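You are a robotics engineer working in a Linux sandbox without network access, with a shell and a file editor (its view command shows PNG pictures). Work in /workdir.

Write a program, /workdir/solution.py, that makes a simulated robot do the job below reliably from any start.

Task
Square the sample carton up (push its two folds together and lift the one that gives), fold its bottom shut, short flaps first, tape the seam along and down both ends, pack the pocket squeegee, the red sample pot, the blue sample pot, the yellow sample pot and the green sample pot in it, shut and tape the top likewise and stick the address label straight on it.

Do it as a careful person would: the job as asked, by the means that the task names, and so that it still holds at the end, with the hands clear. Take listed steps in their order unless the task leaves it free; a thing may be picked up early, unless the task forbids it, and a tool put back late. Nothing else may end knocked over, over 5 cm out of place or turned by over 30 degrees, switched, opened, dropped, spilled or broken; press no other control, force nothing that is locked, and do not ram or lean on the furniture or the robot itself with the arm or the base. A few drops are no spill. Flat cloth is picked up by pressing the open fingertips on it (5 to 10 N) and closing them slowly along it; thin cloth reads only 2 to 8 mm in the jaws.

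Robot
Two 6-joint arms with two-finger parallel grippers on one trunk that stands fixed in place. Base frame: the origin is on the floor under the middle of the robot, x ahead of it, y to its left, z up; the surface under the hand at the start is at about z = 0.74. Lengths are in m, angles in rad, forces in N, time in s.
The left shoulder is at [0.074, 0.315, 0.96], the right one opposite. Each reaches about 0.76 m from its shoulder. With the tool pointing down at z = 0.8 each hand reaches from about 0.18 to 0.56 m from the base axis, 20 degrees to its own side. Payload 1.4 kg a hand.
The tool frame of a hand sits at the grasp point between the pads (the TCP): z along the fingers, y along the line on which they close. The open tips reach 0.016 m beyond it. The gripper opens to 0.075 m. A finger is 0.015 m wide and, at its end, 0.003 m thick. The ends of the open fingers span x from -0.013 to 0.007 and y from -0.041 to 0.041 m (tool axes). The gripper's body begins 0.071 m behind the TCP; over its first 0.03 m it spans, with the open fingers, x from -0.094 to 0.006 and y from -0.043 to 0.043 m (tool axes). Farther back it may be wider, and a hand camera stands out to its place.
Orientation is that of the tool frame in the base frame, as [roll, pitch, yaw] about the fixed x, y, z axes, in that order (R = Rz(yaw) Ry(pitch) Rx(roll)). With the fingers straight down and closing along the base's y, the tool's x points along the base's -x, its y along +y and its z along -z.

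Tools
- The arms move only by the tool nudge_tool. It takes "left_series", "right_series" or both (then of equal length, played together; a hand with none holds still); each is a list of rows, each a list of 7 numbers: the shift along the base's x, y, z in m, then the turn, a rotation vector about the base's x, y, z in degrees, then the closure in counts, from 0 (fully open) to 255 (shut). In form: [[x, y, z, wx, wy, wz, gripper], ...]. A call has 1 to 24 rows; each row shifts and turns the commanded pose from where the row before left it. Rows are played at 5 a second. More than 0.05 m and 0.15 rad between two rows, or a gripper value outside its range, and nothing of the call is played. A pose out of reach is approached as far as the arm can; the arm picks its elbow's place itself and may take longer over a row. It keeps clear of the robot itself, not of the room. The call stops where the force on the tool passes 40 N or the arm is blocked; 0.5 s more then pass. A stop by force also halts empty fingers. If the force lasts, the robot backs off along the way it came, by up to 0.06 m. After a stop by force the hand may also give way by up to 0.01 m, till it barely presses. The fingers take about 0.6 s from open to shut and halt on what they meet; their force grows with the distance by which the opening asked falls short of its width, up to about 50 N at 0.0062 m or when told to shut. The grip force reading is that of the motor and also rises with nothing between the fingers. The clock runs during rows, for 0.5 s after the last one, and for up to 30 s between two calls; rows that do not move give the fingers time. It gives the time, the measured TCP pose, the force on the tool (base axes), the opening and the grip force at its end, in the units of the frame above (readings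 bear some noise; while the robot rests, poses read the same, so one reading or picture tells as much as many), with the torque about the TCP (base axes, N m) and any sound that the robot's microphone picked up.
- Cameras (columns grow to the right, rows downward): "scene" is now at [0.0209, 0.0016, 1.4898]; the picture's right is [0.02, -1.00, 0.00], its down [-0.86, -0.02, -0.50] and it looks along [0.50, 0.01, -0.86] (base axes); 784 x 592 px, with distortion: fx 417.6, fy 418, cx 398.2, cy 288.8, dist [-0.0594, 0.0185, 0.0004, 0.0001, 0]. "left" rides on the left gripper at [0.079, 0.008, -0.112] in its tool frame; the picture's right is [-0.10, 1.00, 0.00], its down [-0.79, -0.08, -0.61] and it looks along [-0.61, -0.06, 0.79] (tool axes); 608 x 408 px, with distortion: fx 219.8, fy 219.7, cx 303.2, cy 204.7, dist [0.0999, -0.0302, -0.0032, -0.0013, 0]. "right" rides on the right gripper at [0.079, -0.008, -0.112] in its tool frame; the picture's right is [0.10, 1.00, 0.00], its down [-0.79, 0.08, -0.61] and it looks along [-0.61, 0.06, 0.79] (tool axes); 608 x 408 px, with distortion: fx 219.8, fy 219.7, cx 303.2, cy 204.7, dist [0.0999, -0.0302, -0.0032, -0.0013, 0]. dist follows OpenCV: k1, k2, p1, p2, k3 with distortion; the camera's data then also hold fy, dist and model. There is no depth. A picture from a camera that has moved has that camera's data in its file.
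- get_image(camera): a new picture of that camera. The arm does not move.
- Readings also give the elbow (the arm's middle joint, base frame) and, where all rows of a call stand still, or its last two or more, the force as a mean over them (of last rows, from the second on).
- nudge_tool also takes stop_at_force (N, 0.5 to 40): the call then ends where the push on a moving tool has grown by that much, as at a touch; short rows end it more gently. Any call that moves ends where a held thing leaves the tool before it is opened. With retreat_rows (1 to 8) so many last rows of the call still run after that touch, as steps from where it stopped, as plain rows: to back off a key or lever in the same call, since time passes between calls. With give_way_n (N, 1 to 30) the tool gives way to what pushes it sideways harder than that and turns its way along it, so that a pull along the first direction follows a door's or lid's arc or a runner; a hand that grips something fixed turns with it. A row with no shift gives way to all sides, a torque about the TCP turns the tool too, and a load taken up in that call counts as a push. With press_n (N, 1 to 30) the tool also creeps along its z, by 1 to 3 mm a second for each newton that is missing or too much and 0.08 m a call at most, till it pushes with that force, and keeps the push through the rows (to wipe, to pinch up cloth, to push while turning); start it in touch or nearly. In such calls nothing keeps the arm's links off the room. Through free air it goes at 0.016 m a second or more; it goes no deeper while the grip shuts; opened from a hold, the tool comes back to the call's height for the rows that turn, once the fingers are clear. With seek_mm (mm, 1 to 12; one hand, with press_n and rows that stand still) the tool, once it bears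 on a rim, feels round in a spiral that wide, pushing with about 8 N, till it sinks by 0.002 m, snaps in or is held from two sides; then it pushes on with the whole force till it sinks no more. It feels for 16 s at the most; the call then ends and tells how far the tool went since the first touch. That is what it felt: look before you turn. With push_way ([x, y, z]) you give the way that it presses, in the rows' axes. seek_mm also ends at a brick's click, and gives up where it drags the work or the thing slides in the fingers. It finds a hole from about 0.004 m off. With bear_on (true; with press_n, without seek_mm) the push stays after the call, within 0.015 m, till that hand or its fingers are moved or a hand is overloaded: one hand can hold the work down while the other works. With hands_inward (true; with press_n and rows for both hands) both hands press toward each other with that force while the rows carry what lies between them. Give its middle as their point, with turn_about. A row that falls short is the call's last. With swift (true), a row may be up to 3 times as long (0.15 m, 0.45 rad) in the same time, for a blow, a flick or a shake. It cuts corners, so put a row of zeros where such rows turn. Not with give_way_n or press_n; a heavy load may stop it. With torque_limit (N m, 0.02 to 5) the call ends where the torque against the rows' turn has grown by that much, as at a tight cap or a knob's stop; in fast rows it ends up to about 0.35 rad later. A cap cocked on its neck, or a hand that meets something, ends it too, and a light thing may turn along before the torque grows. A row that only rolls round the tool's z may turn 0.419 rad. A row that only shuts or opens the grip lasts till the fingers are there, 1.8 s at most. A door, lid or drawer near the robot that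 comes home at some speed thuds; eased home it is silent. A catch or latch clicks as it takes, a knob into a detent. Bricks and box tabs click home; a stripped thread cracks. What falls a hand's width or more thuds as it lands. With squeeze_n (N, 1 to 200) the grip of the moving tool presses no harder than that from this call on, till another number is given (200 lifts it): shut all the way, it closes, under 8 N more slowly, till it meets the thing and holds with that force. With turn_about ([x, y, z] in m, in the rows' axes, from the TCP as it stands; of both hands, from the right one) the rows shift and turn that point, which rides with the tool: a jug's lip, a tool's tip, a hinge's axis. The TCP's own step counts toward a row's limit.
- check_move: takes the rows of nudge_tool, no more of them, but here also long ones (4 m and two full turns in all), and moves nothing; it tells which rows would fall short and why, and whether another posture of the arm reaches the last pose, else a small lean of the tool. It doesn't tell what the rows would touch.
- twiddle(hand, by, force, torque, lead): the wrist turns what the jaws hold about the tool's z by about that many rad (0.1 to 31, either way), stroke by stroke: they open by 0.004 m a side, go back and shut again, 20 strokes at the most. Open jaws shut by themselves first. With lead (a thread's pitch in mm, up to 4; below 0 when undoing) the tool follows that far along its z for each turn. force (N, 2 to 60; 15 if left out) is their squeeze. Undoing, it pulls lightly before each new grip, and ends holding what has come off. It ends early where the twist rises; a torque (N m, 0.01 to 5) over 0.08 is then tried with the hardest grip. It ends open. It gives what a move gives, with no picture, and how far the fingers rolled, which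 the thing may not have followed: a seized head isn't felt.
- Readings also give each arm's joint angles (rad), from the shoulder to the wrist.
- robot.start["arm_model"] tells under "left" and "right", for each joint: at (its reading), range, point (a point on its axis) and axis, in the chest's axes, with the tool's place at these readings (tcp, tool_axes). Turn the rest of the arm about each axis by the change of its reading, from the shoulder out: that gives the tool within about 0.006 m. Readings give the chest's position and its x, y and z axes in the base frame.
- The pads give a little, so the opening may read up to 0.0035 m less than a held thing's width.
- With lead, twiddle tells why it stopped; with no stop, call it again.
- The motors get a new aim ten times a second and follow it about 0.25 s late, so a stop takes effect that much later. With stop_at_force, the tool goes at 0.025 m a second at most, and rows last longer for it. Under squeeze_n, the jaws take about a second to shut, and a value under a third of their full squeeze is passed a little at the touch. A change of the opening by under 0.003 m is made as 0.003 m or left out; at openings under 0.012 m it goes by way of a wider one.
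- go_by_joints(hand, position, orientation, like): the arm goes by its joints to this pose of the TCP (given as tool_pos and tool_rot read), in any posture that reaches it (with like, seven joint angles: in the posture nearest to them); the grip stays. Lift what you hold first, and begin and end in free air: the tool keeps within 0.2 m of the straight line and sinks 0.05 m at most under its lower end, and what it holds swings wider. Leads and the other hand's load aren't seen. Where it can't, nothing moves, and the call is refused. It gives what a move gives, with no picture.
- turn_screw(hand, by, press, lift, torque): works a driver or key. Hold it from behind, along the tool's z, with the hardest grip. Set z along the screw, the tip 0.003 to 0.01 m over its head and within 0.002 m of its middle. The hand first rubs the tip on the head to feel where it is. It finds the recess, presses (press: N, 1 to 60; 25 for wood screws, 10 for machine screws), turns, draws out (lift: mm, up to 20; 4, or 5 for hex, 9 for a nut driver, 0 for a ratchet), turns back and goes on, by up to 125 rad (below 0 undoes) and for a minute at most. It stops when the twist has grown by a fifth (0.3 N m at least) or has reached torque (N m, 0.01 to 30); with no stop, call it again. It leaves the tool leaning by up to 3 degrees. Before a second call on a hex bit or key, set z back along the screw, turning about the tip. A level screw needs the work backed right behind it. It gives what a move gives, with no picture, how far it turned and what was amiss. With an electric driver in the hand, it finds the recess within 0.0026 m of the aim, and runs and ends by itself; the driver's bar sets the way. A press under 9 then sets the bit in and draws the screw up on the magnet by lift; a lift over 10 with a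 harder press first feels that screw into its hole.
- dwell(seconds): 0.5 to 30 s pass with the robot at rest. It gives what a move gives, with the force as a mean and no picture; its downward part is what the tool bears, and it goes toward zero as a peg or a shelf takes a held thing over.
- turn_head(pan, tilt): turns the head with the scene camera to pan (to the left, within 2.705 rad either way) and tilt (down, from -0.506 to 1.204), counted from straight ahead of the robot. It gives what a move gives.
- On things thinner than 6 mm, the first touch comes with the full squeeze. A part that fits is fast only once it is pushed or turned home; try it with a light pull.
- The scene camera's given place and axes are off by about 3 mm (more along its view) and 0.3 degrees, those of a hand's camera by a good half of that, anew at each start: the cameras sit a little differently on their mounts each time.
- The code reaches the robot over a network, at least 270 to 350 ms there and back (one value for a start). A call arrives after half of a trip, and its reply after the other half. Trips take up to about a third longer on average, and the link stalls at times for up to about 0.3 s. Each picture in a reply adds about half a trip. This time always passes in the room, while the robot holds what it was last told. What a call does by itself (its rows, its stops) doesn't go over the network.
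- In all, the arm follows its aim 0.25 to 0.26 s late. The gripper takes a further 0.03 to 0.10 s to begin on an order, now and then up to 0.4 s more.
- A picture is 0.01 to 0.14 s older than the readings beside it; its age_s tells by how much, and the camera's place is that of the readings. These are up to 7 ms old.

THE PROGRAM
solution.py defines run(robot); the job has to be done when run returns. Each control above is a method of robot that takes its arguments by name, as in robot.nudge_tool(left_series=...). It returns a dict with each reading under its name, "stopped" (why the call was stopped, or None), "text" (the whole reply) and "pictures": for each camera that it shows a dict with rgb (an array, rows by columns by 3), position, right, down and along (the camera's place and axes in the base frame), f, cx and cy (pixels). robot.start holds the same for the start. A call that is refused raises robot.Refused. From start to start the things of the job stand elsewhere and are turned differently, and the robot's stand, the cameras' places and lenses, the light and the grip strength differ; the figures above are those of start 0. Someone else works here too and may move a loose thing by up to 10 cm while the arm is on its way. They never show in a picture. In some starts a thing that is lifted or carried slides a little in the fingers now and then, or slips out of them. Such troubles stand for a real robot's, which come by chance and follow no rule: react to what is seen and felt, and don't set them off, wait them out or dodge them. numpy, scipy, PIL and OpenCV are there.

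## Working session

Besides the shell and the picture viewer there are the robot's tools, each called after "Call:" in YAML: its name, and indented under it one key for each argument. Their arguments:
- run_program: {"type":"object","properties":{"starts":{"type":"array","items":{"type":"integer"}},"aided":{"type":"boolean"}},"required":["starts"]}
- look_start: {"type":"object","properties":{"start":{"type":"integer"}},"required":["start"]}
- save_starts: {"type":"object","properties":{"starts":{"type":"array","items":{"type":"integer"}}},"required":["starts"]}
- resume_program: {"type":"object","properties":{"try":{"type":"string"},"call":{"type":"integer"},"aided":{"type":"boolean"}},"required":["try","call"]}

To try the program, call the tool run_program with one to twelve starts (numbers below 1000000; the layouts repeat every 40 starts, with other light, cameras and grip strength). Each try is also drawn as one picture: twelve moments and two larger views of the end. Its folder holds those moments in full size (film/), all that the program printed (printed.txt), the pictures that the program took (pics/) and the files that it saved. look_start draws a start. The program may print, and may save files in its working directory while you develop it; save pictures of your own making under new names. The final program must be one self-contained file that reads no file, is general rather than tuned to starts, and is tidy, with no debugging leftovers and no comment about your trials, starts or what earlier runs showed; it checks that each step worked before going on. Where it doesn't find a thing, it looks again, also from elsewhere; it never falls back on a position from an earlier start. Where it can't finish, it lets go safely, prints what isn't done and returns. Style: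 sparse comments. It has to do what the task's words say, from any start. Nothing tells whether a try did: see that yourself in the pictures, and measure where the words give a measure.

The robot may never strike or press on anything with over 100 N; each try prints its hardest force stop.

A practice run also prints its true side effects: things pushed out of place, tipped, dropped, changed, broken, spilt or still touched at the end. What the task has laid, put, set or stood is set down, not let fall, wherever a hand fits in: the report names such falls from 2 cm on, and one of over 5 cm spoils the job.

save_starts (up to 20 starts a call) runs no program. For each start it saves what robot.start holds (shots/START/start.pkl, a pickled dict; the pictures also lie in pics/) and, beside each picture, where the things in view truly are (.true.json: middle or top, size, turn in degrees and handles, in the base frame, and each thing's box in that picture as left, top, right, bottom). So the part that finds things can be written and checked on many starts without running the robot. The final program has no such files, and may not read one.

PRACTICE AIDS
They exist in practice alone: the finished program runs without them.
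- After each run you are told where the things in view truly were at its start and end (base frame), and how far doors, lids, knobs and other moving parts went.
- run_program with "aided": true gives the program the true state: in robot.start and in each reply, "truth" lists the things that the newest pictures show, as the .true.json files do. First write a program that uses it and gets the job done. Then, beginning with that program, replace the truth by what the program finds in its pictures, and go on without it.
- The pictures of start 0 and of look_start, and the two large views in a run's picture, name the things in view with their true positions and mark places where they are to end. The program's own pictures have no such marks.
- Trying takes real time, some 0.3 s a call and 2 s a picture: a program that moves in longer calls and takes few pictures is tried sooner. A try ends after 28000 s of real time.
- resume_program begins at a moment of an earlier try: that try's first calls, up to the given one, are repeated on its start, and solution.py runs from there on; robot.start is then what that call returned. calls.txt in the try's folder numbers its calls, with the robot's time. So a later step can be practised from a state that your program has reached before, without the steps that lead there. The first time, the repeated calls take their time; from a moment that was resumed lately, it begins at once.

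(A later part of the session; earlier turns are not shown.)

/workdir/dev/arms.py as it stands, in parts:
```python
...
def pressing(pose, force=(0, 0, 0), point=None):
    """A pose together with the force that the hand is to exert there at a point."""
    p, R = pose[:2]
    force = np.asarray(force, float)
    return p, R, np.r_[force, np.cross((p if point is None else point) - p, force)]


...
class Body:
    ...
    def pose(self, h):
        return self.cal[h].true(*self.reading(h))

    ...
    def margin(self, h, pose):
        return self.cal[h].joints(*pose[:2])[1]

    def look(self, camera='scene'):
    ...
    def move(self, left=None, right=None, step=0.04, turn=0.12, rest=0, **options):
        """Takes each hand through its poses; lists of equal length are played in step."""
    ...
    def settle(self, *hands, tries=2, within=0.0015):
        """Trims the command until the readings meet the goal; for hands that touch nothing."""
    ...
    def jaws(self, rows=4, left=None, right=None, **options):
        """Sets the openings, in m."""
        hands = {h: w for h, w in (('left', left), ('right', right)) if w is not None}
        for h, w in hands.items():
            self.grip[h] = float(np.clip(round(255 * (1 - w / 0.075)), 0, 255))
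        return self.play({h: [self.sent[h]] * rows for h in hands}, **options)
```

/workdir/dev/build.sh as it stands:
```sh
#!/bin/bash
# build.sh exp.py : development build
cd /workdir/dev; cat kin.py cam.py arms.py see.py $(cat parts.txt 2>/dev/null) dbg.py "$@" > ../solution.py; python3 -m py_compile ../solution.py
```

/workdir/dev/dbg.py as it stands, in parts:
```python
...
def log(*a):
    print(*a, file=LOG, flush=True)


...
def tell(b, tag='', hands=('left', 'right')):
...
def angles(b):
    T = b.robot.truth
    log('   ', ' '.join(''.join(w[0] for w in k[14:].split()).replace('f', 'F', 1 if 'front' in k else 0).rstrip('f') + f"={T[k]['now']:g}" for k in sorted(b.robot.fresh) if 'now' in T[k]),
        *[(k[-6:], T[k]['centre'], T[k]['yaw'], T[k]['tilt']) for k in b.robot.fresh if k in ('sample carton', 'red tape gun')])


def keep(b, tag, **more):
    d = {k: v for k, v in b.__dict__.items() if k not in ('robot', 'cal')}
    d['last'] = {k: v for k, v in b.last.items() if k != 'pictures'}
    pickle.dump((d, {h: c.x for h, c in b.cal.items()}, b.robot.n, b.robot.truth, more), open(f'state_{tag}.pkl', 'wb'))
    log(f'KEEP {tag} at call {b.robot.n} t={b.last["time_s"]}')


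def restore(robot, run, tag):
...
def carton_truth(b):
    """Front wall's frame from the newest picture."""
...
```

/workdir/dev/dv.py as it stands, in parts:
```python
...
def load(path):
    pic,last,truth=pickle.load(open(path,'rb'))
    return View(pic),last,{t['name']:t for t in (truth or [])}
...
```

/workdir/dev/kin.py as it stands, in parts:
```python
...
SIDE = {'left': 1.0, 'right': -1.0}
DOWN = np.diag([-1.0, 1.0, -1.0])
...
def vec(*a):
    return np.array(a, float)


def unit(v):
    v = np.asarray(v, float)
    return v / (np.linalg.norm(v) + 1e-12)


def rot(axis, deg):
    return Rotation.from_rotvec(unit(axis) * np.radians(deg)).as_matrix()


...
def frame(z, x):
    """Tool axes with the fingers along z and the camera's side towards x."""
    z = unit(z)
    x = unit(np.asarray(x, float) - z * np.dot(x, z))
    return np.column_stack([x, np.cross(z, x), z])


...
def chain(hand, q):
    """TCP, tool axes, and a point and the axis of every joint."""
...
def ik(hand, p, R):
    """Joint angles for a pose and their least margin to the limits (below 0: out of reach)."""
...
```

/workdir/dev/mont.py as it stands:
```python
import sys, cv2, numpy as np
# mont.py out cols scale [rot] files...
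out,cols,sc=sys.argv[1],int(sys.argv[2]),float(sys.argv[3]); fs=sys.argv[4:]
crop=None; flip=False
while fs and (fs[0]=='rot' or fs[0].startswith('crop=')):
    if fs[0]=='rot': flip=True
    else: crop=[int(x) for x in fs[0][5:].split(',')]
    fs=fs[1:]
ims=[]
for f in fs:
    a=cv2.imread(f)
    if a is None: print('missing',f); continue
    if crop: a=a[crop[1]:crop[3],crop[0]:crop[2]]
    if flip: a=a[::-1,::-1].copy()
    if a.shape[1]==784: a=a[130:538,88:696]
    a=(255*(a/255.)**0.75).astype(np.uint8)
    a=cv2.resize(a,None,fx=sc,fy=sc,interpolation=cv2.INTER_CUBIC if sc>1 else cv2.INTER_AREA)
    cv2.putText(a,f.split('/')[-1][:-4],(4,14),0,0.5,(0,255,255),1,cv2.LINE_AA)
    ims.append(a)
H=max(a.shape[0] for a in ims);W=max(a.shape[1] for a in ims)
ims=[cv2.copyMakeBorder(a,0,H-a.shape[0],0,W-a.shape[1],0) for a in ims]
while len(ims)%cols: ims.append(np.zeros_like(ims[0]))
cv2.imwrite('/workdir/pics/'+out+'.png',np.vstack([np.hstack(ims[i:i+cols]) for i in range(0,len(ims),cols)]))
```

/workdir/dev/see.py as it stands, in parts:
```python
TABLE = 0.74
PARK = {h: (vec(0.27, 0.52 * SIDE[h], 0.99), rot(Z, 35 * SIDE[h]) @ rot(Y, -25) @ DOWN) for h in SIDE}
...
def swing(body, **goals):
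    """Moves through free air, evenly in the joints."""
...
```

```bash
cd /workdir/dev; cat > k1.py <<'E'
from dv import *
def gun_R(lean, az=0.0):
    return rot(Z, az) @ rot(Y, -lean) @ np.column_stack([-Z, X, -Y])
def path(h,c,top,az,alpha,flip,gx=-0.052):
    GR = rot(Y, -alpha) @ DOWN @ (rot(Z,180) if flip else np.eye(3))
    GP = vec(gx-0.139, 0.032, -0.004)
    d=rot(Z,az)@X; out=[]
    for s,z,lean in ((0.117,-0.055,5),(0.117,0.01,10),(0,0.012,30),(-0.11,0.012,50),(-0.117,-0.055,55),(-0.117,-0.055,35)):
        G=gun_R(lean,az); r=vec(c[0],c[1],top+z)+s*d
        out.append((*ik(h,r+G@GP,G@GR),r+G@GP))
    return out
azs=list(range(-180,180,15))
if __name__=='__main__':
  for top in (0.85,0.97):
    print('top',top)
    for flip in (0,1):
      for alpha in (-20,0,15,30,45):
        for c in ((0.36,-0.1),(0.46,-0.1),(0.4,0.05)):
            s=' '.join(f'{az}:{m:.2f}' for az in azs for m in [min(o[1] for o in path("right",c,top,az,alpha,flip))] if m>0)
            if s: print(flip,alpha,c,s)
  for o in path('right',(0.4,-0.1),0.97,0,30,0): print(np.degrees(o[0]).round(),round(o[1],2),o[2])
E
python3 k1.py
```

```text
top 0.85
0 30 (0.36, -0.1) 15:0.07
0 45 (0.36, -0.1) 15:0.05
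1 0 (0.36, -0.1) -105:0.05 -90:0.04 -75:0.11 -60:0.24 -45:0.04
1 0 (0.46, -0.1) -90:0.34 -75:0.43 -60:0.28 -45:0.07
1 0 (0.4, 0.05) -75:0.11 -60:0.45 -45:0.43 -30:0.20
1 15 (0.36, -0.1) -90:0.13 -75:0.22 -60:0.33 -45:0.46 -30:0.25
1 15 (0.46, -0.1) -90:0.11 -75:0.39 -60:0.56 -45:0.53 -30:0.27
1 15 (0.4, 0.05) -60:0.39 -45:0.57 -30:0.63 -15:0.41 0:0.12
1 30 (0.36, -0.1) -75:0.03 -60:0.28 -45:0.35 -30:0.43 -15:0.21
1 30 (0.46, -0.1) -75:0.15 -60:0.41 -45:0.56 -30:0.48 -15:0.10
1 30 (0.4, 0.05) -45:0.42 -30:0.58 -15:0.62 0:0.19
1 45 (0.36, -0.1) -45:0.38 -30:0.41 -15:0.45 0:0.23 15:0.02
1 45 (0.46, -0.1) -60:0.26 -45:0.46 -30:0.35 -15:0.01
1 45 (0.4, 0.05) -30:0.43 -15:0.13
top 0.97
1 -20 (0.36, -0.1) -105:0.06 -90:0.13 -75:0.16 -60:0.19 -45:0.06
1 -20 (0.46, -0.1) -105:0.15 -90:0.29 -75:0.27 -60:0.22 -45:0.15 -30:0.05
1 -20 (0.4, 0.05) -75:0.24 -60:0.28 -45:0.27 -30:0.24 -15:0.19 0:0.09
1 0 (0.36, -0.1) -105:0.10 -90:0.24 -75:0.38 -60:0.53 -45:0.57 -30:0.31 -15:0.14
1 0 (0.46, -0.1) -90:0.41 -75:0.59 -60:0.73 -45:0.63 -30:0.33 -15:0.16 0:0.04
1 0 (0.4, 0.05) -60:0.59 -45:0.79 -30:0.69 -15:0.51 0:0.27 15:0.07
1 15 (0.36, -0.1) -75:0.22 -60:0.33 -45:0.46 -30:0.55 -15:0.33 0:0.14
1 15 (0.46, -0.1) -75:0.39 -60:0.56 -45:0.75 -30:0.52 -15:0.06
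1 15 (0.4, 0.05) -45:0.57 -30:0.75 -15:0.38
1 30 (0.36, -0.1) -60:0.28 -45:0.35 -30:0.43 -15:0.28
1 30 (0.46, -0.1) -60:0.41 -45:0.34
1 30 (0.4, 0.05) -45:0.01 -30:0.18
1 45 (0.36, -0.1) -45:0.01 -30:0.14
[ 5. 49. 34. 84. 31. 99.] 0.06 [ 0.5322 -0.096   1.1081]
[ 5. 51. 14. 97. 31. 99.] -0.16 [ 0.5153 -0.096   1.1737]
[  9. -14. 108.  45.  35. 103.] 0.26 [ 0.3322 -0.096   1.1634]
[ 29. -63. 142.  35.  55. 112.] 0.1 [ 0.1643 -0.096   1.1293]
[ 38. -81. 162.  28.  65. 113.] 0.08 [ 0.1449 -0.096   1.0508]
[ 18. -52. 145.  34.  43. 112.] 0.1 [ 0.1997 -0.096   1.0898]
```

```bash
cd /workdir/dev; cat > e6.py <<'E'


def gun_R(lean, az=0.0):
    return rot(Z, az) @ rot(Y, -lean) @ np.column_stack([-Z, X, -Y])


def run(robot):
    b, m = restore(robot, '008_start16', 'above')
    GR = rot(Y, -30) @ DOWN
    GP = vec(-0.191, 0.032, -0.004)
    b.load['right'] = 3.7, GR.T @ vec(0.067, 0.017, 0.004)
    hand = lambda c, G, f=0.0: pressing((c + G @ GP, G @ GR), -f * Z, c)
    def roller():
        p, R = b.pose('right'); G = R @ GR.T
        return ((p - G @ GP) * 1000).round(), round(np.degrees(np.arctan2(G[0, 0], -G[2, 0])), 1), round(np.degrees(np.arcsin(G[2, 2])), 1)
    def go(x, y, z, lean, az, f, tag, look=False, rest=2):
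        b.move(right=hand(vec(x, y, z), gun_R(lean, az), f), step=0.012, rest=rest)
        tell(b, tag, ['right']); log(roller())
        if look: b.look('scene')
    swing(b, left=PARK['left'])
    for y, x0, x1, lean, az in ((0.0, 0.44, 0.36, 15, 5), (-0.18, 0.54, 0.47, 15, -5), (-0.19, 0.35, 0.30, 10, -10), (-0.02, 0.43, 0.37, -20, -5)):
        go(x0, y, 0.80, lean, az, 0, 'above')
        go(x0, y, 0.762, lean, az, 12, 'press', rest=10)
        go(x1, y, 0.762, lean, az, 12, 'drag')
        go(x1, y, 0.83, lean, az, 0, 'lift', True)
    go(0.45, -0.25, 0.9, 15, 0, 0, 'away', True); angles(b)
E
./build.sh e6.py
```

```text
(no output)
```

Call:
resume_program:
  try: "008_start16"
  call: 47
  aided: true

```text
start 16: the program ran to its end; ended at 181 s after 24 calls; force stops 0; side effects: parcel gun is still touched; picture: runs/023_start16/film.png
truly, at the start (base frame, m): sample carton middle [0.407, -0.03, 0.742], turned -85.0 degrees; pocket squeegee middle [0.456, 0.258, 0.755], turned 105.0 degrees; sample carton inside top [0.363, -0.034, 0.818], turned -85.0 degrees; red sample pot middle [0.387, 0.2, 0.765], turned 90.0 degrees; blue sample pot middle [0.37, 0.285, 0.765], turned 99.0 degrees; yellow sample pot middle [0.304, 0.183, 0.765], turned 108.0 degrees; green sample pot middle [0.287, 0.268, 0.765], turned 117.0 degrees; address label middle [0.483, -0.394, 0.815], turned -91.0 degrees; sample carton front bottom flap middle [0.319, -0.038, 0.742], turned to 0.0 degrees (shut 90.0, open 0.0); sample carton left bottom flap middle [0.32, -0.007, 0.748], turned to 0.0 degrees (shut 90.0, open 0.0); sample carton back bottom flap middle [0.331, -0.187, 0.751], turned to 0.0 degrees (shut 90.0, open 0.0); goods tray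 middle [0.379, 0.243, 0.746], turned 102.0 degrees; sample carton left wall middle [0.405, 0.0, 0.748], turned to 2.0 degrees (shut 90.0, open 0.0); sample carton back wall middle [0.419, -0.18, 0.751], turned to 178.0 degrees (shut 90.0, open 0.0); sample carton left top flap middle [0.49, 0.006, 0.748], turned to 0.0 degrees (shut 90.0, open 0.0); sample carton front top flap middle [0.496, -0.023, 0.742], turned to 0.0 degrees (shut 90.0, open 0.0)
truly, at the end (base frame, m): sample carton middle [0.409, -0.028, 0.742], turned -86.0 degrees; pocket squeegee middle [0.456, 0.258, 0.755], turned 105.0 degrees; sample carton inside top [0.364, -0.032, 0.818], turned -86.0 degrees; red sample pot middle [0.387, 0.2, 0.765], turned 90.0 degrees; blue sample pot middle [0.37, 0.285, 0.765], turned 99.0 degrees; yellow sample pot middle [0.304, 0.183, 0.765], turned 108.0 degrees; green sample pot middle [0.287, 0.268, 0.765], turned 117.0 degrees; address label middle [0.483, -0.394, 0.815], turned -91.0 degrees; red tape gun middle [0.493, -0.259, 1.045], turned -11.0 degrees; label feeder middle [0.509, -0.394, 0.777], turned -91.0 degrees; sample carton back wall middle [0.42, -0.178, 0.751], turned to 178.0 degrees (shut 90.0, open 0.0); sample carton back top flap middle [0.508, -0.171, 0.751], turned to 0.4 degrees (shut 90.0, open 0.0); leaflet middle [0.684, -0.176, 0.873], turned -91.0 degrees; sample carton back bottom flap middle [0.331, -0.184, 0.751], turned to 0.4 degrees (shut 90.0, open 0.0); goods tray middle [0.379, 0.243, 0.746], turned 102.0 degrees; sample carton front top flap middle [0.497, -0.022, 0.742], turned to 0.0 degrees (shut 90.0, open 0.0)
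truly, parts that move: sample carton front bottom flap turns from 90 (shut) to 0 (open) degrees: 0 at the start, 0 to 0 on the way, 0 at the end; sample carton left bottom flap turns from 90 (shut) to 0 (open) degrees: 0 at the start, 0 to 0 on the way, 0 at the end; sample carton back bottom flap turns from 90 (shut) to 0 (open) degrees: 0 at the start, 0 to 0.4 on the way, 0.4 at the end; sample carton left wall turns from 90 (shut) to 0 (open) degrees: 2 at the start, 2 to 2 on the way, 2 at the end; sample carton back wall turns from 90 (shut) to 0 (open) degrees: 178 at the start, 178 to 178 on the way, 178 at the end; sample carton left top flap turns from 90 (shut) to 0 (open) degrees: 0 at the start, 0 to 0.4 on the way, 0.3 at the end; sample carton front top flap turns from 90 (shut) to 0 (open) degrees: 0 at the start, 0 to 0 on the way, 0 at the end; sample carton back top flap turns from 90 (shut) to 0 (open) degrees: 0 at the start, 0 to 0.5 on the way, 0.4 at the end
```

```bash
cd /workdir; R=$(ls -d runs/* | tail -1); echo $R; cut -c1-170 $R/log.txt | grep -v array; python3 dev/mont.py a 3 0.85 $R/v/*.jpg
```

```text
runs/023_start16
#49 t=114.3 above | r [421.  -1. 992.] lag [ 0. -3. -1.] [-0.4 -0.7  0. ] F [-4. -1. -5.] w 21.9
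#50 t=119.1 press | r [417.  -1. 950.] lag [-4. -4. -5.] [-1.2  1.3  0. ] F [-0. -0. 10.] w 21.9
#51 t=122.0 drag | r [337.  -1. 946.] lag [-4. -3. -9.] [-1.3 -7.6  3.4] F [3. 0. 6.] w 21.9
#52 t=125.6 lift | r [ 337.    1. 1015.] lag [-4. -2. -8.] [-1.3 -5.6  2.9] F [ 0. -0. -5.] w 21.9
#54 t=131.8 above | r [ 523. -175.  991.] lag [ 1. -1. -1.] [-1.   0.4 -0.2] F [-6.  2. -5.] w 21.9
#55 t=136.7 press | r [ 520. -177.  951.] lag [-2. -3. -4.] [-1.3  2.6 -0.8] F [ 0. -1.  9.] w 21.9
#56 t=139.2 drag | r [ 455. -175.  950.] lag [ 3. -0. -4.] [-1.  -1.6  0.2] F [ 3. -0.  7.] w 21.9
#57 t=142.6 lift | r [ 453. -176. 1015.] lag [ 1. -2. -7.] [-1.   0.9 -0.4] F [-1.  0. -6.] w 21.9
#59 t=146.2 above | r [ 350. -187.  989.] lag [ 1. -1. -4.] [-0.8  1.  -0.1] F [ 3. -1. -4.] w 21.9
#60 t=150.7 press | r [ 346. -190.  951.] lag [-3. -4. -4.] [-1.2  2.1 -0.6] F [ 0. -1.  9.] w 21.9
#61 t=152.9 drag | r [ 300. -187.  951.] lag [ 1. -2. -4.] [-1.7 -1.3  0.3] F [0. 2. 6.] w 21.9
#62 t=156.2 lift | r [ 298. -187. 1019.] lag [-1. -1. -5.] [-0.9  0.6 -0.2] F [-0.  0. -6.] w 21.9
#65 t=163.4 above | r [516. -28. 967.] lag [-9. -4. -1.] [  0.  -11.8   5.8] F [-6. -0. -5.] w 21.9
#66 t=168.3 press | r [524. -26. 939.] lag [-1. -2.  9.] [-0.3 -9.9  3.7] F [ 2. -0. 10.] w 21.9
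#67 t=170.8 drag | r [470. -22. 948.] lag [ 5.  2. 17.] [  2.2 -18.7   6.4] F [ 4.  0. 10.] w 21.9
#68 t=174.2 lift | r [454. -25. 991.] lag [-12.  -1.  -7.] [  0.1 -14.1   7.6] F [ 0.  0. -5.] w 21.9
#70 t=180.2 away | r [ 449. -251. 1083.] lag [ 18.  -5. -10.] [-3.  -7.9 -0.1] F [-2.  1. -5.] w 21.9
    bb=0.4 bt=0.4 bw=178 Ft=0 ('carton', [0.409, -0.028, 0.742], -86.0, 0) ('pe gun', [0.493, -0.259, 1.045], -11.0, 86)
```

View /workdir/pics/a.png

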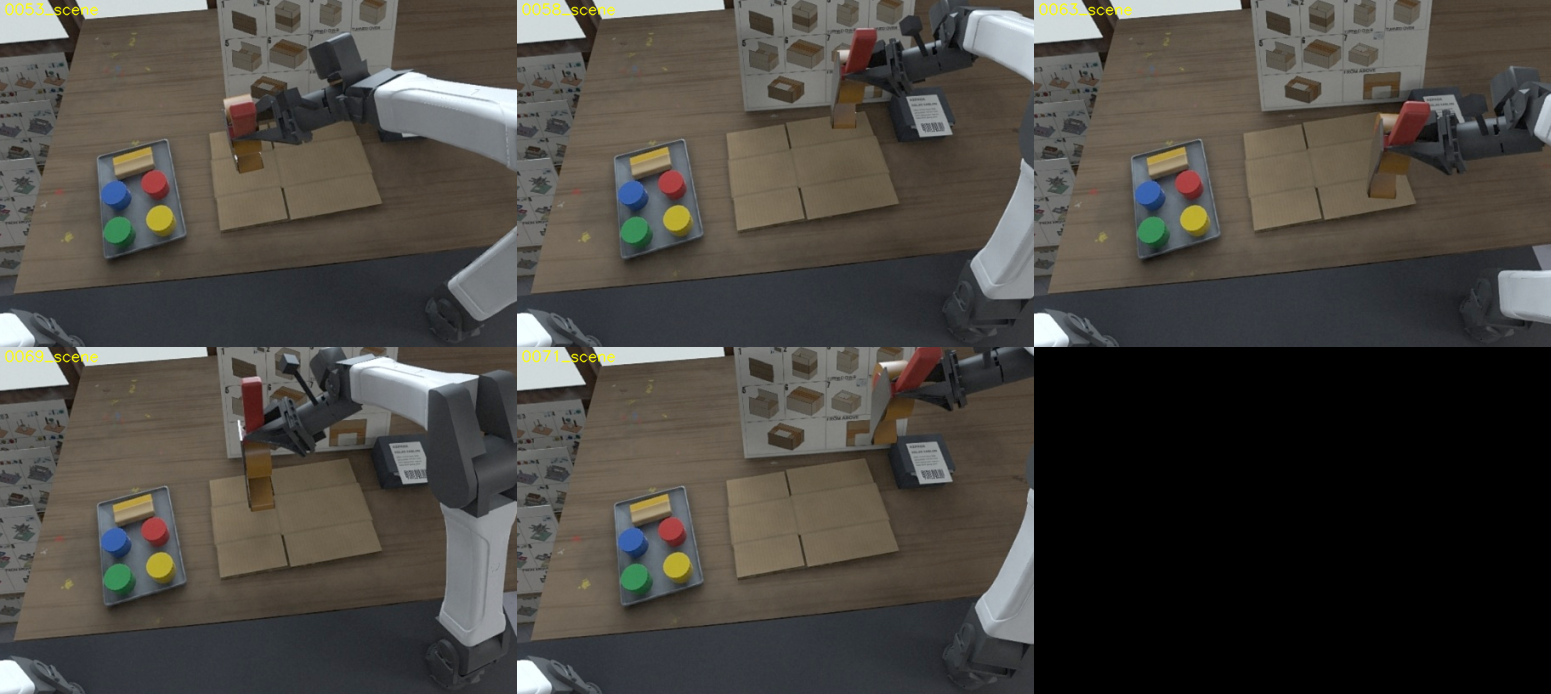

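```bash
cd /workdir/dev; cat > k2.py <<'E'
from dv import *
def clamp(h,c,n,t,half,beta,up=1,spin=0):
    s,cb=np.sin(np.radians(beta)),np.cos(np.radians(beta))
    R=frame(-n*cb+t*s,-t*up)
    tip=vec(0.007 if up>0 else -0.013,0,0.016)
    return c+half*n-R@tip,R
if __name__=='__main__':
  for beta in (30,40):
   for up in (1,-1):
    for c in (vec(0.33,-0.12,0.85),vec(0.42,-0.1,0.85),vec(0.5,-0.05,0.85)):
      for h in SIDE:
        o=[]
        for phi in range(-45,106,15):
            t=rot(Y,-phi)@-Z
            p,R=clamp(h,c,SIDE[h]*Y,t,0.105,beta,up)
            q,m=ik(h,p,R); P=chain(h,q)[2]
            o.append(f'{phi}:{m:5.2f}/{P[3][0]:.2f}')
        print(beta,up,c[:2],h[0],' '.join(o))
E
python3 k2.py
```

```text
30 1 [ 0.33 -0.12] l -45:-0.43/0.36 -30:-0.42/0.33 -15:-0.36/0.31 0:-0.28/0.29 15:-0.19/0.27 30:-0.08/0.25 45: 0.05/0.24 60:-0.02/0.23 75:-0.29/0.22 90:-0.52/0.22 105:-0.72/0.22
30 1 [ 0.33 -0.12] r -45: 0.06/0.42 -30: 0.23/0.41 -15: 0.41/0.39 0: 0.59/0.37 15: 0.52/0.35 30: 0.43/0.32 45: 0.33/0.30 60: 0.22/0.28 75: 0.11/0.26 90:-0.58/0.22 105:-1.66/0.26
30 1 [ 0.42 -0.1 ] l -45:-0.06/0.47 -30:-0.10/0.44 -15:-0.10/0.41 0:-0.07/0.39 15:-0.01/0.36 30: 0.07/0.34 45: 0.16/0.33 60: 0.26/0.31 75: 0.03/0.31 90:-0.21/0.30 105:-0.43/0.31
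30 1 [ 0.42 -0.1 ] r -45:-0.16/0.51 -30: 0.07/0.49 -15: 0.31/0.47 0: 0.54/0.45 15: 0.48/0.42 30: 0.41/0.39 45: 0.35/0.36 60: 0.28/0.34 75: 0.23/0.31 90:-0.24/0.30 105:-0.80/0.31
30 1 [ 0.5  -0.05] l -45:-0.09/0.57 -30: 0.23/0.55 -15: 0.21/0.51 0: 0.22/0.48 15: 0.23/0.45 30: 0.26/0.43 45: 0.31/0.41 60: 0.36/0.39 75: 0.31/0.38 90: 0.03/0.38 105:-0.22/0.38
30 1 [ 0.5  -0.05] r -45:-0.49/0.59 -30:-0.08/0.57 -15: 0.27/0.54 0: 0.50/0.51 15: 0.47/0.48 30: 0.45/0.45 45: 0.43/0.42 60: 0.41/0.40 75: 0.40/0.38 90: 0.01/0.38 105:-0.34/0.38
30 -1 [ 0.33 -0.12] l -45: 0.33/0.40 -30: 0.45/0.36 -15: 0.58/0.33 0: 0.72/0.29 15: 0.56/0.25 30: 0.43/0.22 45: 0.32/0.20 60: 0.01/0.18 75:-0.37/0.17 90:-0.67/0.16 105:-0.88/0.17
30 -1 [ 0.33 -0.12] r -45:-0.10/0.47 -30: 0.11/0.44 -15: 0.11/0.40 0: 0.03/0.36 15:-0.07/0.32 30:-0.16/0.28 45:-0.25/0.24 60:-0.30/0.21 75:-0.19/0.17 90:-1.09/0.14 105:-1.87/0.17
30 -1 [ 0.42 -0.1 ] l -45: 0.33/0.51 -30: 0.42/0.47 -15: 0.51/0.42 0: 0.61/0.38 15: 0.72/0.34 30: 0.72/0.31 45: 0.59/0.28 60: 0.25/0.26 75:-0.10/0.24 90:-0.40/0.24 105:-0.62/0.24
30 -1 [ 0.42 -0.1 ] r -45:-0.37/0.56 -30:-0.06/0.52 -15: 0.25/0.48 0: 0.23/0.44 15: 0.20/0.39 30: 0.18/0.34 45: 0.19/0.30 60: 0.24/0.26 75: 0.09/0.24 90:-0.59/0.23 105:-1.05/0.24
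30 -1 [ 0.5  -0.05] l -45:-0.34/0.58 -30: 0.11/0.57 -15: 0.47/0.52 0: 0.53/0.47 15: 0.59/0.43 30: 0.66/0.39 45: 0.71/0.36 60: 0.49/0.33 75: 0.12/0.32 90:-0.19/0.31 105:-0.44/0.32
30 -1 [ 0.5  -0.05] r -45:-0.62/0.60 -30:-0.42/0.59 -15: 0.20/0.55 0: 0.49/0.50 15: 0.49/0.45 30: 0.49/0.40 45: 0.49/0.36 60: 0.50/0.33 75: 0.18/0.31 90:-0.25/0.31 105:-0.58/0.31
40 1 [ 0.33 -0.12] l -45:-0.16/0.40 -30:-0.22/0.37 -15:-0.23/0.33 0:-0.20/0.30 15:-0.14/0.27 30:-0.06/0.24 45: 0.05/0.22 60: 0.04/0.21 75:-0.32/0.20 90:-0.62/0.19 105:-0.86/0.20
40 1 [ 0.33 -0.12] r -45: 0.04/0.44 -30: 0.24/0.42 -15: 0.46/0.39 0: 0.69/0.36 15: 0.65/0.32 30: 0.56/0.29 45: 0.45/0.26 60: 0.34/0.23 75: 0.24/0.20 90:-0.76/0.19 105:-1.44/0.20
40 1 [ 0.42 -0.1 ] l -45: 0.08/0.51 -30: 0.02/0.47 -15:-0.01/0.43 0: 0.00/0.39 15: 0.03/0.36 30: 0.09/0.33 45: 0.17/0.31 60: 0.26/0.29 75:-0.01/0.28 90:-0.31/0.27 105:-0.56/0.28
40 1 [ 0.42 -0.1 ] r -45:-0.21/0.53 -30: 0.07/0.51 -15: 0.35/0.47 0: 0.65/0.44 15: 0.63/0.40 30: 0.57/0.36 45: 0.51/0.33 60: 0.45/0.30 75: 0.21/0.28 90:-0.37/0.27 105:-0.84/0.28
40 1 [ 0.5  -0.05] l -45:-0.44/0.59 -30: 0.12/0.56 -15: 0.24/0.53 0: 0.24/0.49 15: 0.25/0.45 30: 0.27/0.42 45: 0.31/0.39 60: 0.36/0.37 75: 0.24/0.35 90:-0.08/0.35 105:-0.35/0.35
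40 1 [ 0.5  -0.05] r -45:-0.61/0.60 -30:-0.16/0.58 -15: 0.26/0.54 0: 0.58/0.51 15: 0.59/0.47 30: 0.58/0.43 45: 0.57/0.40 60: 0.55/0.37 75: 0.31/0.35 90:-0.10/0.35 105:-0.44/0.35
40 -1 [ 0.33 -0.12] l -45: 0.44/0.44 -30: 0.57/0.39 -15: 0.71/0.34 0: 0.85/0.30 15: 0.66/0.25 30: 0.50/0.22 45: 0.36/0.19 60: 0.18/0.17 75:-0.27/0.15 90:-0.65/0.15 105:-0.90/0.15
40 -1 [ 0.33 -0.12] r -45:-0.09/0.49 -30: 0.15/0.44 -15: 0.28/0.40 0: 0.24/0.34 15: 0.19/0.29 30: 0.15/0.24 45: 0.13/0.20 60:-0.00/0.16 75:-0.52/0.13 90:-1.34/0.12 105:-1.69/0.13
40 -1 [ 0.42 -0.1 ] l -45: 0.03/0.54 -30: 0.51/0.49 -15: 0.66/0.44 0: 0.78/0.39 15: 0.90/0.34 30: 0.76/0.30 45: 0.60/0.27 60: 0.35/0.24 75:-0.07/0.23 90:-0.42/0.22 105:-0.68/0.23
40 -1 [ 0.42 -0.1 ] r -45:-0.42/0.57 -30:-0.04/0.53 -15: 0.30/0.48 0: 0.38/0.43 15: 0.37/0.37 30: 0.37/0.32 45: 0.38/0.27 60: 0.29/0.24 75:-0.13/0.21 90:-0.73/0.21 105:-1.09/0.21
40 -1 [ 0.5  -0.05] l -45:-0.58/0.58 -30:-0.18/0.57 -15: 0.37/0.53 0: 0.71/0.48 15: 0.78/0.43 30: 0.85/0.38 45: 0.79/0.34 60: 0.53/0.31 75: 0.12/0.30 90:-0.24/0.29 105:-0.51/0.30
40 -1 [ 0.5  -0.05] r -45:-0.62/0.59 -30:-0.41/0.59 -15: 0.17/0.55 0: 0.58/0.49 15: 0.58/0.44 30: 0.58/0.39 45: 0.56/0.35 60: 0.55/0.31 75: 0.10/0.29 90:-0.34/0.29 105:-0.66/0.29
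```

```bash
cd /workdir
cd dev; cat > e14.py <<'E'


def run(robot):
    b, m = restore(robot, '019_start16', 'sq')
    c0, B0 = vec(0.334, -0.146, TABLE + 0.078), rot(Z, -91)
    be = np.radians(40)
    t = B0.T @ rot(Y, -63) @ -Z; t[0] = 0
    RR = frame(-X * np.cos(be) + unit(t) * np.sin(be), -t)
    RL = frame(-Y - Z, -X)
    def hands(c, B, f=0.0, gap=0.0):
        u = B[:, 0]
        pr, pl = c + (0.105 + gap) * u, c - (0.105 + gap) * u
        R = B @ RR
        return dict(right=pressing((pr - R @ vec(0.007, 0, 0.016), R), -f * u, pr), left=pressing((pl - RL @ vec(-0.003, 0, 0.018), RL), f * u, pl))
    def go(steps, **kw):
        H = [hands(*s) for s in steps]
        log('margins', [round(min(b.margin(h, k[h]) for k in H), 2) for h in SIDE])
        return b.move(left=[k['left'] for k in H], right=[k['right'] for k in H], **kw)
    b.jaws(right=0.075, left=0, rows=1)
    swing(b, **hands(c0 + 0.12 * Z, B0, 0, 0.035))
    go([(c0, B0, 0, 0.025)]); b.settle('left', 'right'); tell(b, 'beside'); b.look(); angles(b)
    go([(c0, B0, 0, 0), (c0, B0, 6, 0)], step=0.008, rest=2); tell(b, 'clamped')
    c1 = vec(0.40, -0.08, TABLE + 0.17)
    go([(c0 + 0.03 * Z, B0, 6), (c0 + 0.09 * Z + 0.03 * X, B0, 6)], step=0.02); tell(b, 'lifted'); b.look(); angles(b)
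    ca = c0 + 0.09 * Z + 0.03 * X
    go([(ca + (c1 - ca) * s, rot(Y, 90 * s) @ B0, 6) for s in np.linspace(0.1, 1, 10)], step=0.02, turn=0.09); tell(b, 'turned'); b.look(); angles(b)
    B1 = rot(Y, 90) @ B0; c2 = vec(0.40, -0.08, TABLE + 0.124)
    go([(c2, B1, 6)], step=0.01, rest=2); tell(b, 'down'); b.look(); angles(b)
    go([(c2, B1, 0, 0.0), (c2, B1, 0, 0.03)], step=0.008); 
    go([(c2 + 0.1 * Z, B1, 0, 0.06)]); tell(b, 'free'); b.look(); angles(b)
    keep(b, 'inv')
E
./build.sh e14.py; cat > show.sh <<'E'
#!/bin/bash
# show.sh [cols scale] : log and montage of the newest run
cd /workdir; R=$(ls -d runs/* | tail -1); echo $R; cut -c1-${W:-230} $R/log.txt; tail -5 $R/printed.txt; [ -n "$1" ] && python3 dev/mont.py a $1 $2 $3 $R/v/*.jpg
E
chmod +x show.sh
```

```text
(no output)
```

Call:
resume_program:
  try: "019_start16"
  call: 110
  aided: true

```text
start 16: the program ran to its end; ended at 273 s after 16 calls; force stops 0; side effects: none; picture: runs/024_start16/film.png
truly, at the start (base frame, m): sample carton middle [0.407, -0.03, 0.742], turned -85.0 degrees; pocket squeegee middle [0.456, 0.258, 0.755], turned 105.0 degrees; sample carton inside top [0.363, -0.034, 0.818], turned -85.0 degrees; red sample pot middle [0.387, 0.2, 0.765], turned 90.0 degrees; blue sample pot middle [0.37, 0.285, 0.765], turned 99.0 degrees; yellow sample pot middle [0.304, 0.183, 0.765], turned 108.0 degrees; green sample pot middle [0.287, 0.268, 0.765], turned 117.0 degrees; address label middle [0.483, -0.394, 0.815], turned -91.0 degrees; sample carton front bottom flap middle [0.319, -0.038, 0.742], turned to 0.0 degrees (shut 90.0, open 0.0); sample carton left bottom flap middle [0.32, -0.007, 0.748], turned to 0.0 degrees (shut 90.0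, open 0.0); sample carton back bottom flap middle [0.331, -0.187, 0.751], turned to 0.0 degrees (shut 90.0, open 0.0); goods tray middle [0.379, 0.243, 0.746], turned 102.0 degrees; sample carton left wall middle [0.405, 0.0, 0.748], turned to 2.0 degrees (shut 90.0, open 0.0); sample carton back wall middle [0.419, -0.18, 0.751], turned to 178.0 degrees (shut 90.0, open 0.0); sample carton left top flap middle [0.49, 0.006, 0.748], turned to 0.0 degrees (shut 90.0, open 0.0); sample carton front top flap middle [0.496, -0.023, 0.742], turned to 0.0 degrees (shut 90.0, open 0.0)
truly, at the end (base frame, m): sample carton middle [0.371, -0.131, 0.742], turned -96.0 degrees; pocket squeegee middle [0.456, 0.258, 0.755], turned 105.0 degrees; sample carton inside top [0.326, -0.127, 0.818], turned -96.0 degrees; red sample pot middle [0.387, 0.2, 0.765], turned 90.0 degrees; blue sample pot middle [0.37, 0.285, 0.765], turned 99.0 degrees; yellow sample pot middle [0.304, 0.183, 0.765], turned 108.0 degrees; green sample pot middle [0.287, 0.268, 0.765], turned 117.0 degrees; address label middle [0.483, -0.394, 0.815], turned -91.0 degrees; sample carton back top flap middle [0.455, -0.175, 0.89], turned to 1.4 degrees (shut 90.0, open 0.0); sample carton right top flap middle [0.443, -0.264, 0.816], turned to 0.2 degrees (shut 90.0, open 0.0); sample carton back wall middle [0.367, -0.166, 0.891], turned to 103.7 degrees (shut 90.0, open 0.0); sample carton right wall middle [0.358, -0.255, 0.816], turned to 76.3 degrees (shut 90.0, open 0.0); sample carton left wall middle [0.38, -0.043, 0.817], turned to 76.3 degrees (shut 90.0, open 0.0); label feeder middle [0.509, -0.394, 0.777], turned -91.0 degrees; sample carton back bottom flap middle [0.279, -0.158, 0.891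], turned to 0.2 degrees (shut 90.0, open 0.0); sample carton right bottom flap middle [0.274, -0.247, 0.816], turned to -0.0 degrees (shut 90.0, open 0.0)
truly, parts that move: sample carton front bottom flap turns from 90 (shut) to 0 (open) degrees: 0 at the start, 0 to 0.4 on the way, 0.4 at the end; sample carton left bottom flap turns from 90 (shut) to 0 (open) degrees: 0 at the start, 0 to 0 on the way, 0 at the end; sample carton back bottom flap turns from 90 (shut) to 0 (open) degrees: 0 at the start, 0 to 0.2 on the way, 0.2 at the end; sample carton left wall turns from 90 (shut) to 0 (open) degrees: 2 at the start, 2 to 135 on the way, 76.3 at the end; sample carton back wall turns from 90 (shut) to 0 (open) degrees: 178 at the start, 45 to 178 on the way, 103.7 at the end; sample carton left top flap turns from 90 (shut) to 0 (open) degrees: 0 at the start, 0 to 1.8 on the way, 1.2 at the end; sample carton front top flap turns from 90 (shut) to 0 (open) degrees: 0 at the start, 0 to 0.8 on the way, 0.8 at the end; sample carton back top flap turns from 90 (shut) to 0 (open) degrees: 0 at the start, 0 to 6.5 on the way, 1.4 at the end
```

```bash
/workdir/dev/show.sh 3 0.7
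```

```text
runs/024_start16
margins [np.float64(0.87), np.float64(0.29)]
#115 t=254.5 beside | l [333.  -4. 829.] lag [-0. -1. -2.] [0.1 0.2 0.3] F [-0.  1. -0.] w 0.0 | r [ 328. -293.  820.] lag [ 1. -0. -0.] [-0.1  0.  -0.1] F [ 0. -1.  0.] w 75.0
    bt=0 bw=87.3 lb=0 lt=1.3 lw=92.7 rb=-0 rt=-0 rw=92.7 ('carton', [0.334, -0.146, 0.742], -91.0, 0)
margins [np.float64(0.89), np.float64(0.31)]
#117 t=257.9 clamped | l [334. -29. 831.] lag [ 1. -1.  0.] [-0.1 -0.1  0. ] F [-3.  8.  1.] w 0.0 | r [ 328. -270.  819.] lag [ 0. -2. -1.] [ 0.1 -0.  -0.4] F [ 1. -4. -0.] w 75.0
margins [np.float64(0.87), np.float64(0.31)]
#118 t=259.9 lifted | l [363. -39. 924.] lag [ -0. -11.   3.] [-1.7 -1.2 -0.7] F [-6.  3. -2.] w 0.0 | r [ 351. -261.  905.] lag [-6.  7. -5.] [0.3 0.8 0.7] F [ 0. -3. -3.] w 75.0
    bb=0.1 bt=0.1 bw=65.1 lb=0 lt=1.3 lw=114.9 rb=-0 rt=-0 ('carton', [0.355, -0.143, 0.788], -96.0, 26)
margins [np.float64(0.8), np.float64(0.07)]
#120 t=265.3 turned | l [395.  18. 932.] lag [ -2. -20.  11.] [-3.7 -1.1 -1.8] F [-1. -1. -0.] w 0.0 | r [ 402. -190.  929.] lag [-0. 12. 12.] [ 3.3 -0.6 -0.2] F [-6.  2.  2.] w 74.8
    bb=0.2 bt=3.4 bw=82.3 lb=0 lt=1.3 lw=97.7 rt=-0 rw=97.7 ('carton', [0.365, -0.124, 0.742], -100.0, 1)
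margins [np.float64(0.8), np.float64(0.21)]
#122 t=268.1 down | l [397.  18. 902.] lag [  0. -20.  27.] [-5.2 -1.  -1.9] F [-1.  3.  6.] w 0.0 | r [ 414. -185.  919.] lag [12. 16. 48.] [ 7.6 -3.8 -2.1] F [-0. -0. 13.] w 74.5
    bb=0.2 bt=5.2 bw=78.6 lb=0 lt=1.3 lw=101.4 rt=0.1 rw=101.4 ('carton', [0.365, -0.124, 0.746], -100.0, 5)
margins [np.float64(0.78), np.float64(0.13)]
margins [np.float64(0.61), np.float64(-0.25)]
#125 t=272.4 free | l [397.  94. 968.] lag [-0. -3. -6.] [0.2 0.5 0.3] F [-1. -1. -3.] w 0.0 | r [ 442. -271.  935.] lag [ 40.  -9. -37.] [ -4.3 -16.2   0.5] F [ 3. -2. -2.] w 75.0
    bb=0.2 bt=1.4 bw=103.7 lw=76.3 rb=-0 rt=0.2 rw=76.3 ('carton', [0.371, -0.131, 0.742], -96.0, 0)
KEEP inv at call 126 t=272.4
```

View /workdir/pics/a.png

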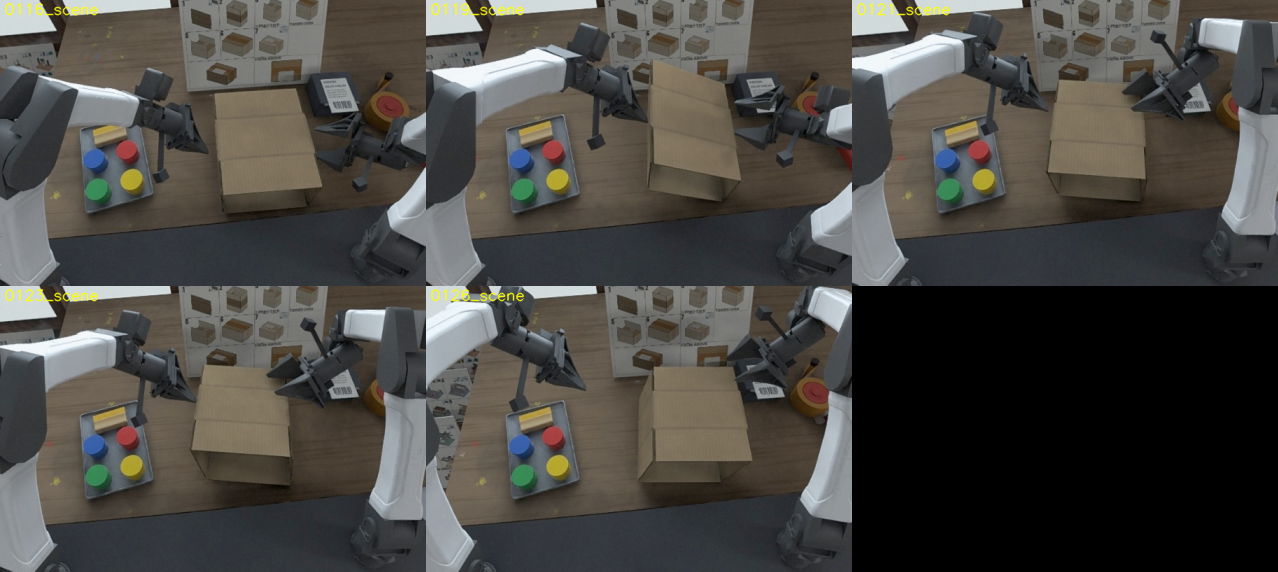

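```bash
cd /workdir/dev; cat > e15.py <<'E'


def box_truth(b):
    T = b.robot.truth
    c = T['sample carton back wall']; C = rot(Z, T['sample carton']['yaw'] if 'sample carton' in b.robot.fresh else T['sample carton inside']['yaw'])
    o = carton_truth(b)[0]
    return vec(*(0.5 * (o + c['centre']))[:2], TABLE + 0.078), C


def run(robot):
    b, m = restore(robot, '019_start16', 'sq')
    c0, B0 = vec(0.334, -0.146, TABLE + 0.078), rot(Z, -91)
    def tool(kind, n, be):
        be = np.radians(be); z = -n * np.cos(be) - Z * np.sin(be)
        if kind == 's': return frame(z, -X), vec(-0.003, 0, 0.016 + 0.003 * np.tan(be))
        if kind == 'u': return frame(z, Z), vec(0.007, 0, 0.016)
        if kind == 'd': return frame(z, -Z), vec(-0.013, 0, 0.016)
    def hands(c, B, f=0.0, gap=0.0):
        out = {}
        for h in SIDE:
            n = -SIDE[h] * B[:, 0]; R, tip = tool(*kinds[h][:1], n, kinds[h][1]); q = c + (0.105 + gap) * n
            out[h] = pressing((q - R @ tip, R), -f * n, q)
        return out
    def go(steps, **kw):
        H = [hands(*s) for s in steps]
        return b.move(left=[k['left'] for k in H], right=[k['right'] for k in H], **kw)
    first = True
    for kinds in (dict(left=('s', 45), right=('s', 45)), dict(left=('s', 20), right=('s', 20)), dict(left=('s', 30), right=('u', 40))):
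        log('KINDS', kinds)
        c0 = c0 + 0.03 * Z
        if first: swing(b, **hands(c0 + 0.1 * Z, B0, 0, 0.035)); first = False
        go([(c0, B0, 0, 0.02)]); b.settle('left', 'right')
        for f in (6, 3):
            go([(c0, B0, 0, 0), (c0, B0, f, 0)], step=0.008, rest=1)
            go([(c0 + 0.04 * Z, B0, f)], step=0.01); tell(b, f'lifted {f}'); b.look(); angles(b)
            go([(c0, B0, f), (c0, B0, 0), (c0, B0, 0, 0.02)], step=0.01); b.look()
            c0, B0 = box_truth(b); c0 = c0 + 0.03 * Z
        c0 = c0 - 0.03 * Z
E
./build.sh e15.py
```

```text
(no output)
```

Call:
resume_program:
  try: "019_start16"
  call: 110
  aided: true

```text
start 16: the program ran to its end; ended at 308 s after 40 calls; force stops 0; side effects: parcel back is still touched; picture: runs/025_start16/film.png
truly, at the start (base frame, m): sample carton middle [0.407, -0.03, 0.742], turned -85.0 degrees; pocket squeegee middle [0.456, 0.258, 0.755], turned 105.0 degrees; sample carton inside top [0.363, -0.034, 0.818], turned -85.0 degrees; red sample pot middle [0.387, 0.2, 0.765], turned 90.0 degrees; blue sample pot middle [0.37, 0.285, 0.765], turned 99.0 degrees; yellow sample pot middle [0.304, 0.183, 0.765], turned 108.0 degrees; green sample pot middle [0.287, 0.268, 0.765], turned 117.0 degrees; address label middle [0.483, -0.394, 0.815], turned -91.0 degrees; sample carton front bottom flap middle [0.319, -0.038, 0.742], turned to 0.0 degrees (shut 90.0, open 0.0); sample carton left bottom flap middle [0.32, -0.007, 0.748], turned to 0.0 degrees (shut 90.0, open 0.0); sample carton back bottom flap middle [0.331, -0.187, 0.751], turned to 0.0 degrees (shut 90.0, open 0.0); goods tray middle [0.379, 0.243, 0.746], turned 102.0 degrees;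 sample carton left wall middle [0.405, 0.0, 0.748], turned to 2.0 degrees (shut 90.0, open 0.0); sample carton back wall middle [0.419, -0.18, 0.751], turned to 178.0 degrees (shut 90.0, open 0.0); sample carton left top flap middle [0.49, 0.006, 0.748], turned to 0.0 degrees (shut 90.0, open 0.0); sample carton front top flap middle [0.496, -0.023, 0.742], turned to 0.0 degrees (shut 90.0, open 0.0)
truly, at the end (base frame, m): pocket squeegee middle [0.456, 0.258, 0.755], turned 105.0 degrees; red sample pot middle [0.387, 0.2, 0.765], turned 90.0 degrees; blue sample pot middle [0.37, 0.285, 0.765], turned 99.0 degrees; yellow sample pot middle [0.304, 0.183, 0.765], turned 108.0 degrees; green sample pot middle [0.287, 0.268, 0.765], turned 117.0 degrees; address label middle [0.483, -0.394, 0.815], turned -91.0 degrees; sample carton right wall middle [0.338, -0.19, 0.819], turned to 94.4 degrees (shut 90.0, open 0.0); sample carton left wall middle [0.336, 0.024, 0.818], turned to 94.4 degrees (shut 90.0, open 0.0); sample carton right top flap middle [0.423, -0.189, 0.818], turned to -0.0 degrees (shut 90.0, open 0.0); sample carton back wall middle [0.337, -0.077, 0.895], turned to 85.6 degrees (shut 90.0, open 0.0); sample carton right bottom flap middle [0.254, -0.191, 0.818], turned to -0.0 degrees (shut 90.0, open 0.0); sample carton left top flap middle [0.42, 0.024, 0.818], turned to 1.3 degrees (shut 90.0, open 0.0); sample carton left bottom flap middle [0.251, 0.022, 0.818], turned to 0.0 degrees (shut 90.0, open 0.0); sample carton back top flap middle [0.426, -0.076, 0.895], turned to 0.1 degrees (shut 90.0, open 0.0); sample carton back bottom flap middle [0.248, -0.079, 0.895], turned to 0.1 degrees (shut 90.0, open 0.0); sample carton front top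 flap middle [0.426, -0.088, 0.742], turned to 0.7 degrees (shut 90.0, open 0.0)
truly, parts that move: sample carton front bottom flap turns from 90 (shut) to 0 (open) degrees: 0 at the start, 0 to 0.4 on the way, 0.4 at the end; sample carton left bottom flap turns from 90 (shut) to 0 (open) degrees: 0 at the start, 0 to 0 on the way, 0 at the end; sample carton back bottom flap turns from 90 (shut) to 0 (open) degrees: 0 at the start, 0 to 0.1 on the way, 0.1 at the end; sample carton left wall turns from 90 (shut) to 0 (open) degrees: 2 at the start, 2 to 94.4 on the way, 94.4 at the end; sample carton back wall turns from 90 (shut) to 0 (open) degrees: 178 at the start, 85.6 to 178 on the way, 85.6 at the end; sample carton left top flap turns from 90 (shut) to 0 (open) degrees: 0 at the start, 0 to 1.3 on the way, 1.3 at the end; sample carton front top flap turns from 90 (shut) to 0 (open) degrees: 0 at the start, 0 to 0.7 on the way, 0.7 at the end; sample carton back top flap turns from 90 (shut) to 0 (open) degrees: 0 at the start, 0 to 0.1 on the way, 0.1 at the end
```

```bash
/workdir/dev/show.sh
```

```text
runs/025_start16
KINDS {'left': ('s', 45), 'right': ('s', 45)}
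#116 t=256.5 lifted 6 | l [331. -27. 891.] lag [ -2.   0. -10.] [ 0.7  0.9 -0.1] F [ 0.  7. -2.] w 0.0 | r [ 327. -264.  901.] lag [-2.  0. -0.] [ 0.5  0.3 -0.2] F [ 1. -4. -2.] w 0.0
    bt=0 bw=89.4 lb=0 lt=1.3 lw=90.6 rb=-0 rt=-0 rw=90.6 ('carton', [0.332, -0.149, 0.776], -91.0, 2)
#121 t=264.1 lifted 3 | l [333. -26. 889.] lag [ -1.   0. -13.] [0.9 1.2 0. ] F [ 1.  2. -2.] w 0.0 | r [ 329. -263.  900.] lag [-1.  0. -2.] [ 0.3 -0.2 -0.2] F [-0. -2. -2.] w 0.0
    bt=0 bw=88.5 lb=0 lt=1.3 lw=91.5 rb=-0 rt=-0 rw=91.5 ('carton', [0.344, -0.149, 0.775], -91.0, 5)
KINDS {'left': ('s', 20), 'right': ('s', 20)}
#129 t=275.3 lifted 6 | l [336. -23. 890.] lag [-1.  0. -4.] [ 0.2  0.3 -0.4] F [ 4.  4. -4.] w 0.0 | r [ 330. -266.  893.] lag [-1. -1. -1.] [ 1.   1.3 -0.6] F [-1. -4. -2.] w 0.0
    bb=0 bt=0 bw=89.1 lb=0 lt=1.3 lw=90.9 rb=-0 rt=-0 rw=90.9 ('carton', [0.337, -0.145, 0.742], -91.0, 0)
#134 t=282.6 lifted 3 | l [335. -21. 890.] lag [-1.  1. -3.] [ 0.2  0.3 -0.2] F [-1.  2. -3.] w 0.0 | r [ 330. -266.  892.] lag [-2. -2. -2.] [ 0.6  1.  -0.5] F [-1. -2. -1.] w 0.0
    bb=0 bt=0 bw=89.5 lb=0 lt=1.3 lw=90.5 rb=-0 rt=-0 rw=90.5 ('carton', [0.337, -0.143, 0.742], -91.0, 0)
KINDS {'left': ('s', 30), 'right': ('u', 40)}
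#142 t=295.6 lifted 6 | l [335. -31. 902.] lag [-1. -9.  5.] [-1.4 -1.6 -1. ] F [ 0.  0. -2.] w 0.0 | r [ 328. -256.  892.] lag [-7.  8. -1.] [0.9 1.7 0.8] F [-0. -2. -1.] w 0.0
    bb=0.1 bt=0.1 bw=105.2 lb=0 lt=1.3 lw=74.8 rb=-0 rt=-0 rw=74.8 ('carton', [0.337, -0.089, 0.742], -89.0, 0)
#147 t=303.8 lifted 3 | l [331.  10. 905.] lag [-2. -7.  9.] [-2.3 -0.5 -1.6] F [ 0. -1. -1.] w 0.0 | r [ 335. -221.  891.] lag [-4.  3. -2.] [0.7 1.2 0.5] F [ 0.  0. -4.] w 0.0
    bb=0.1 bt=0.1 bw=90.8 lb=0 lt=1.3 lw=89.2 rb=-0 rt=-0 rw=89.2 ('carton', [0.337, -0.089, 0.742], -89.0, 0)
```

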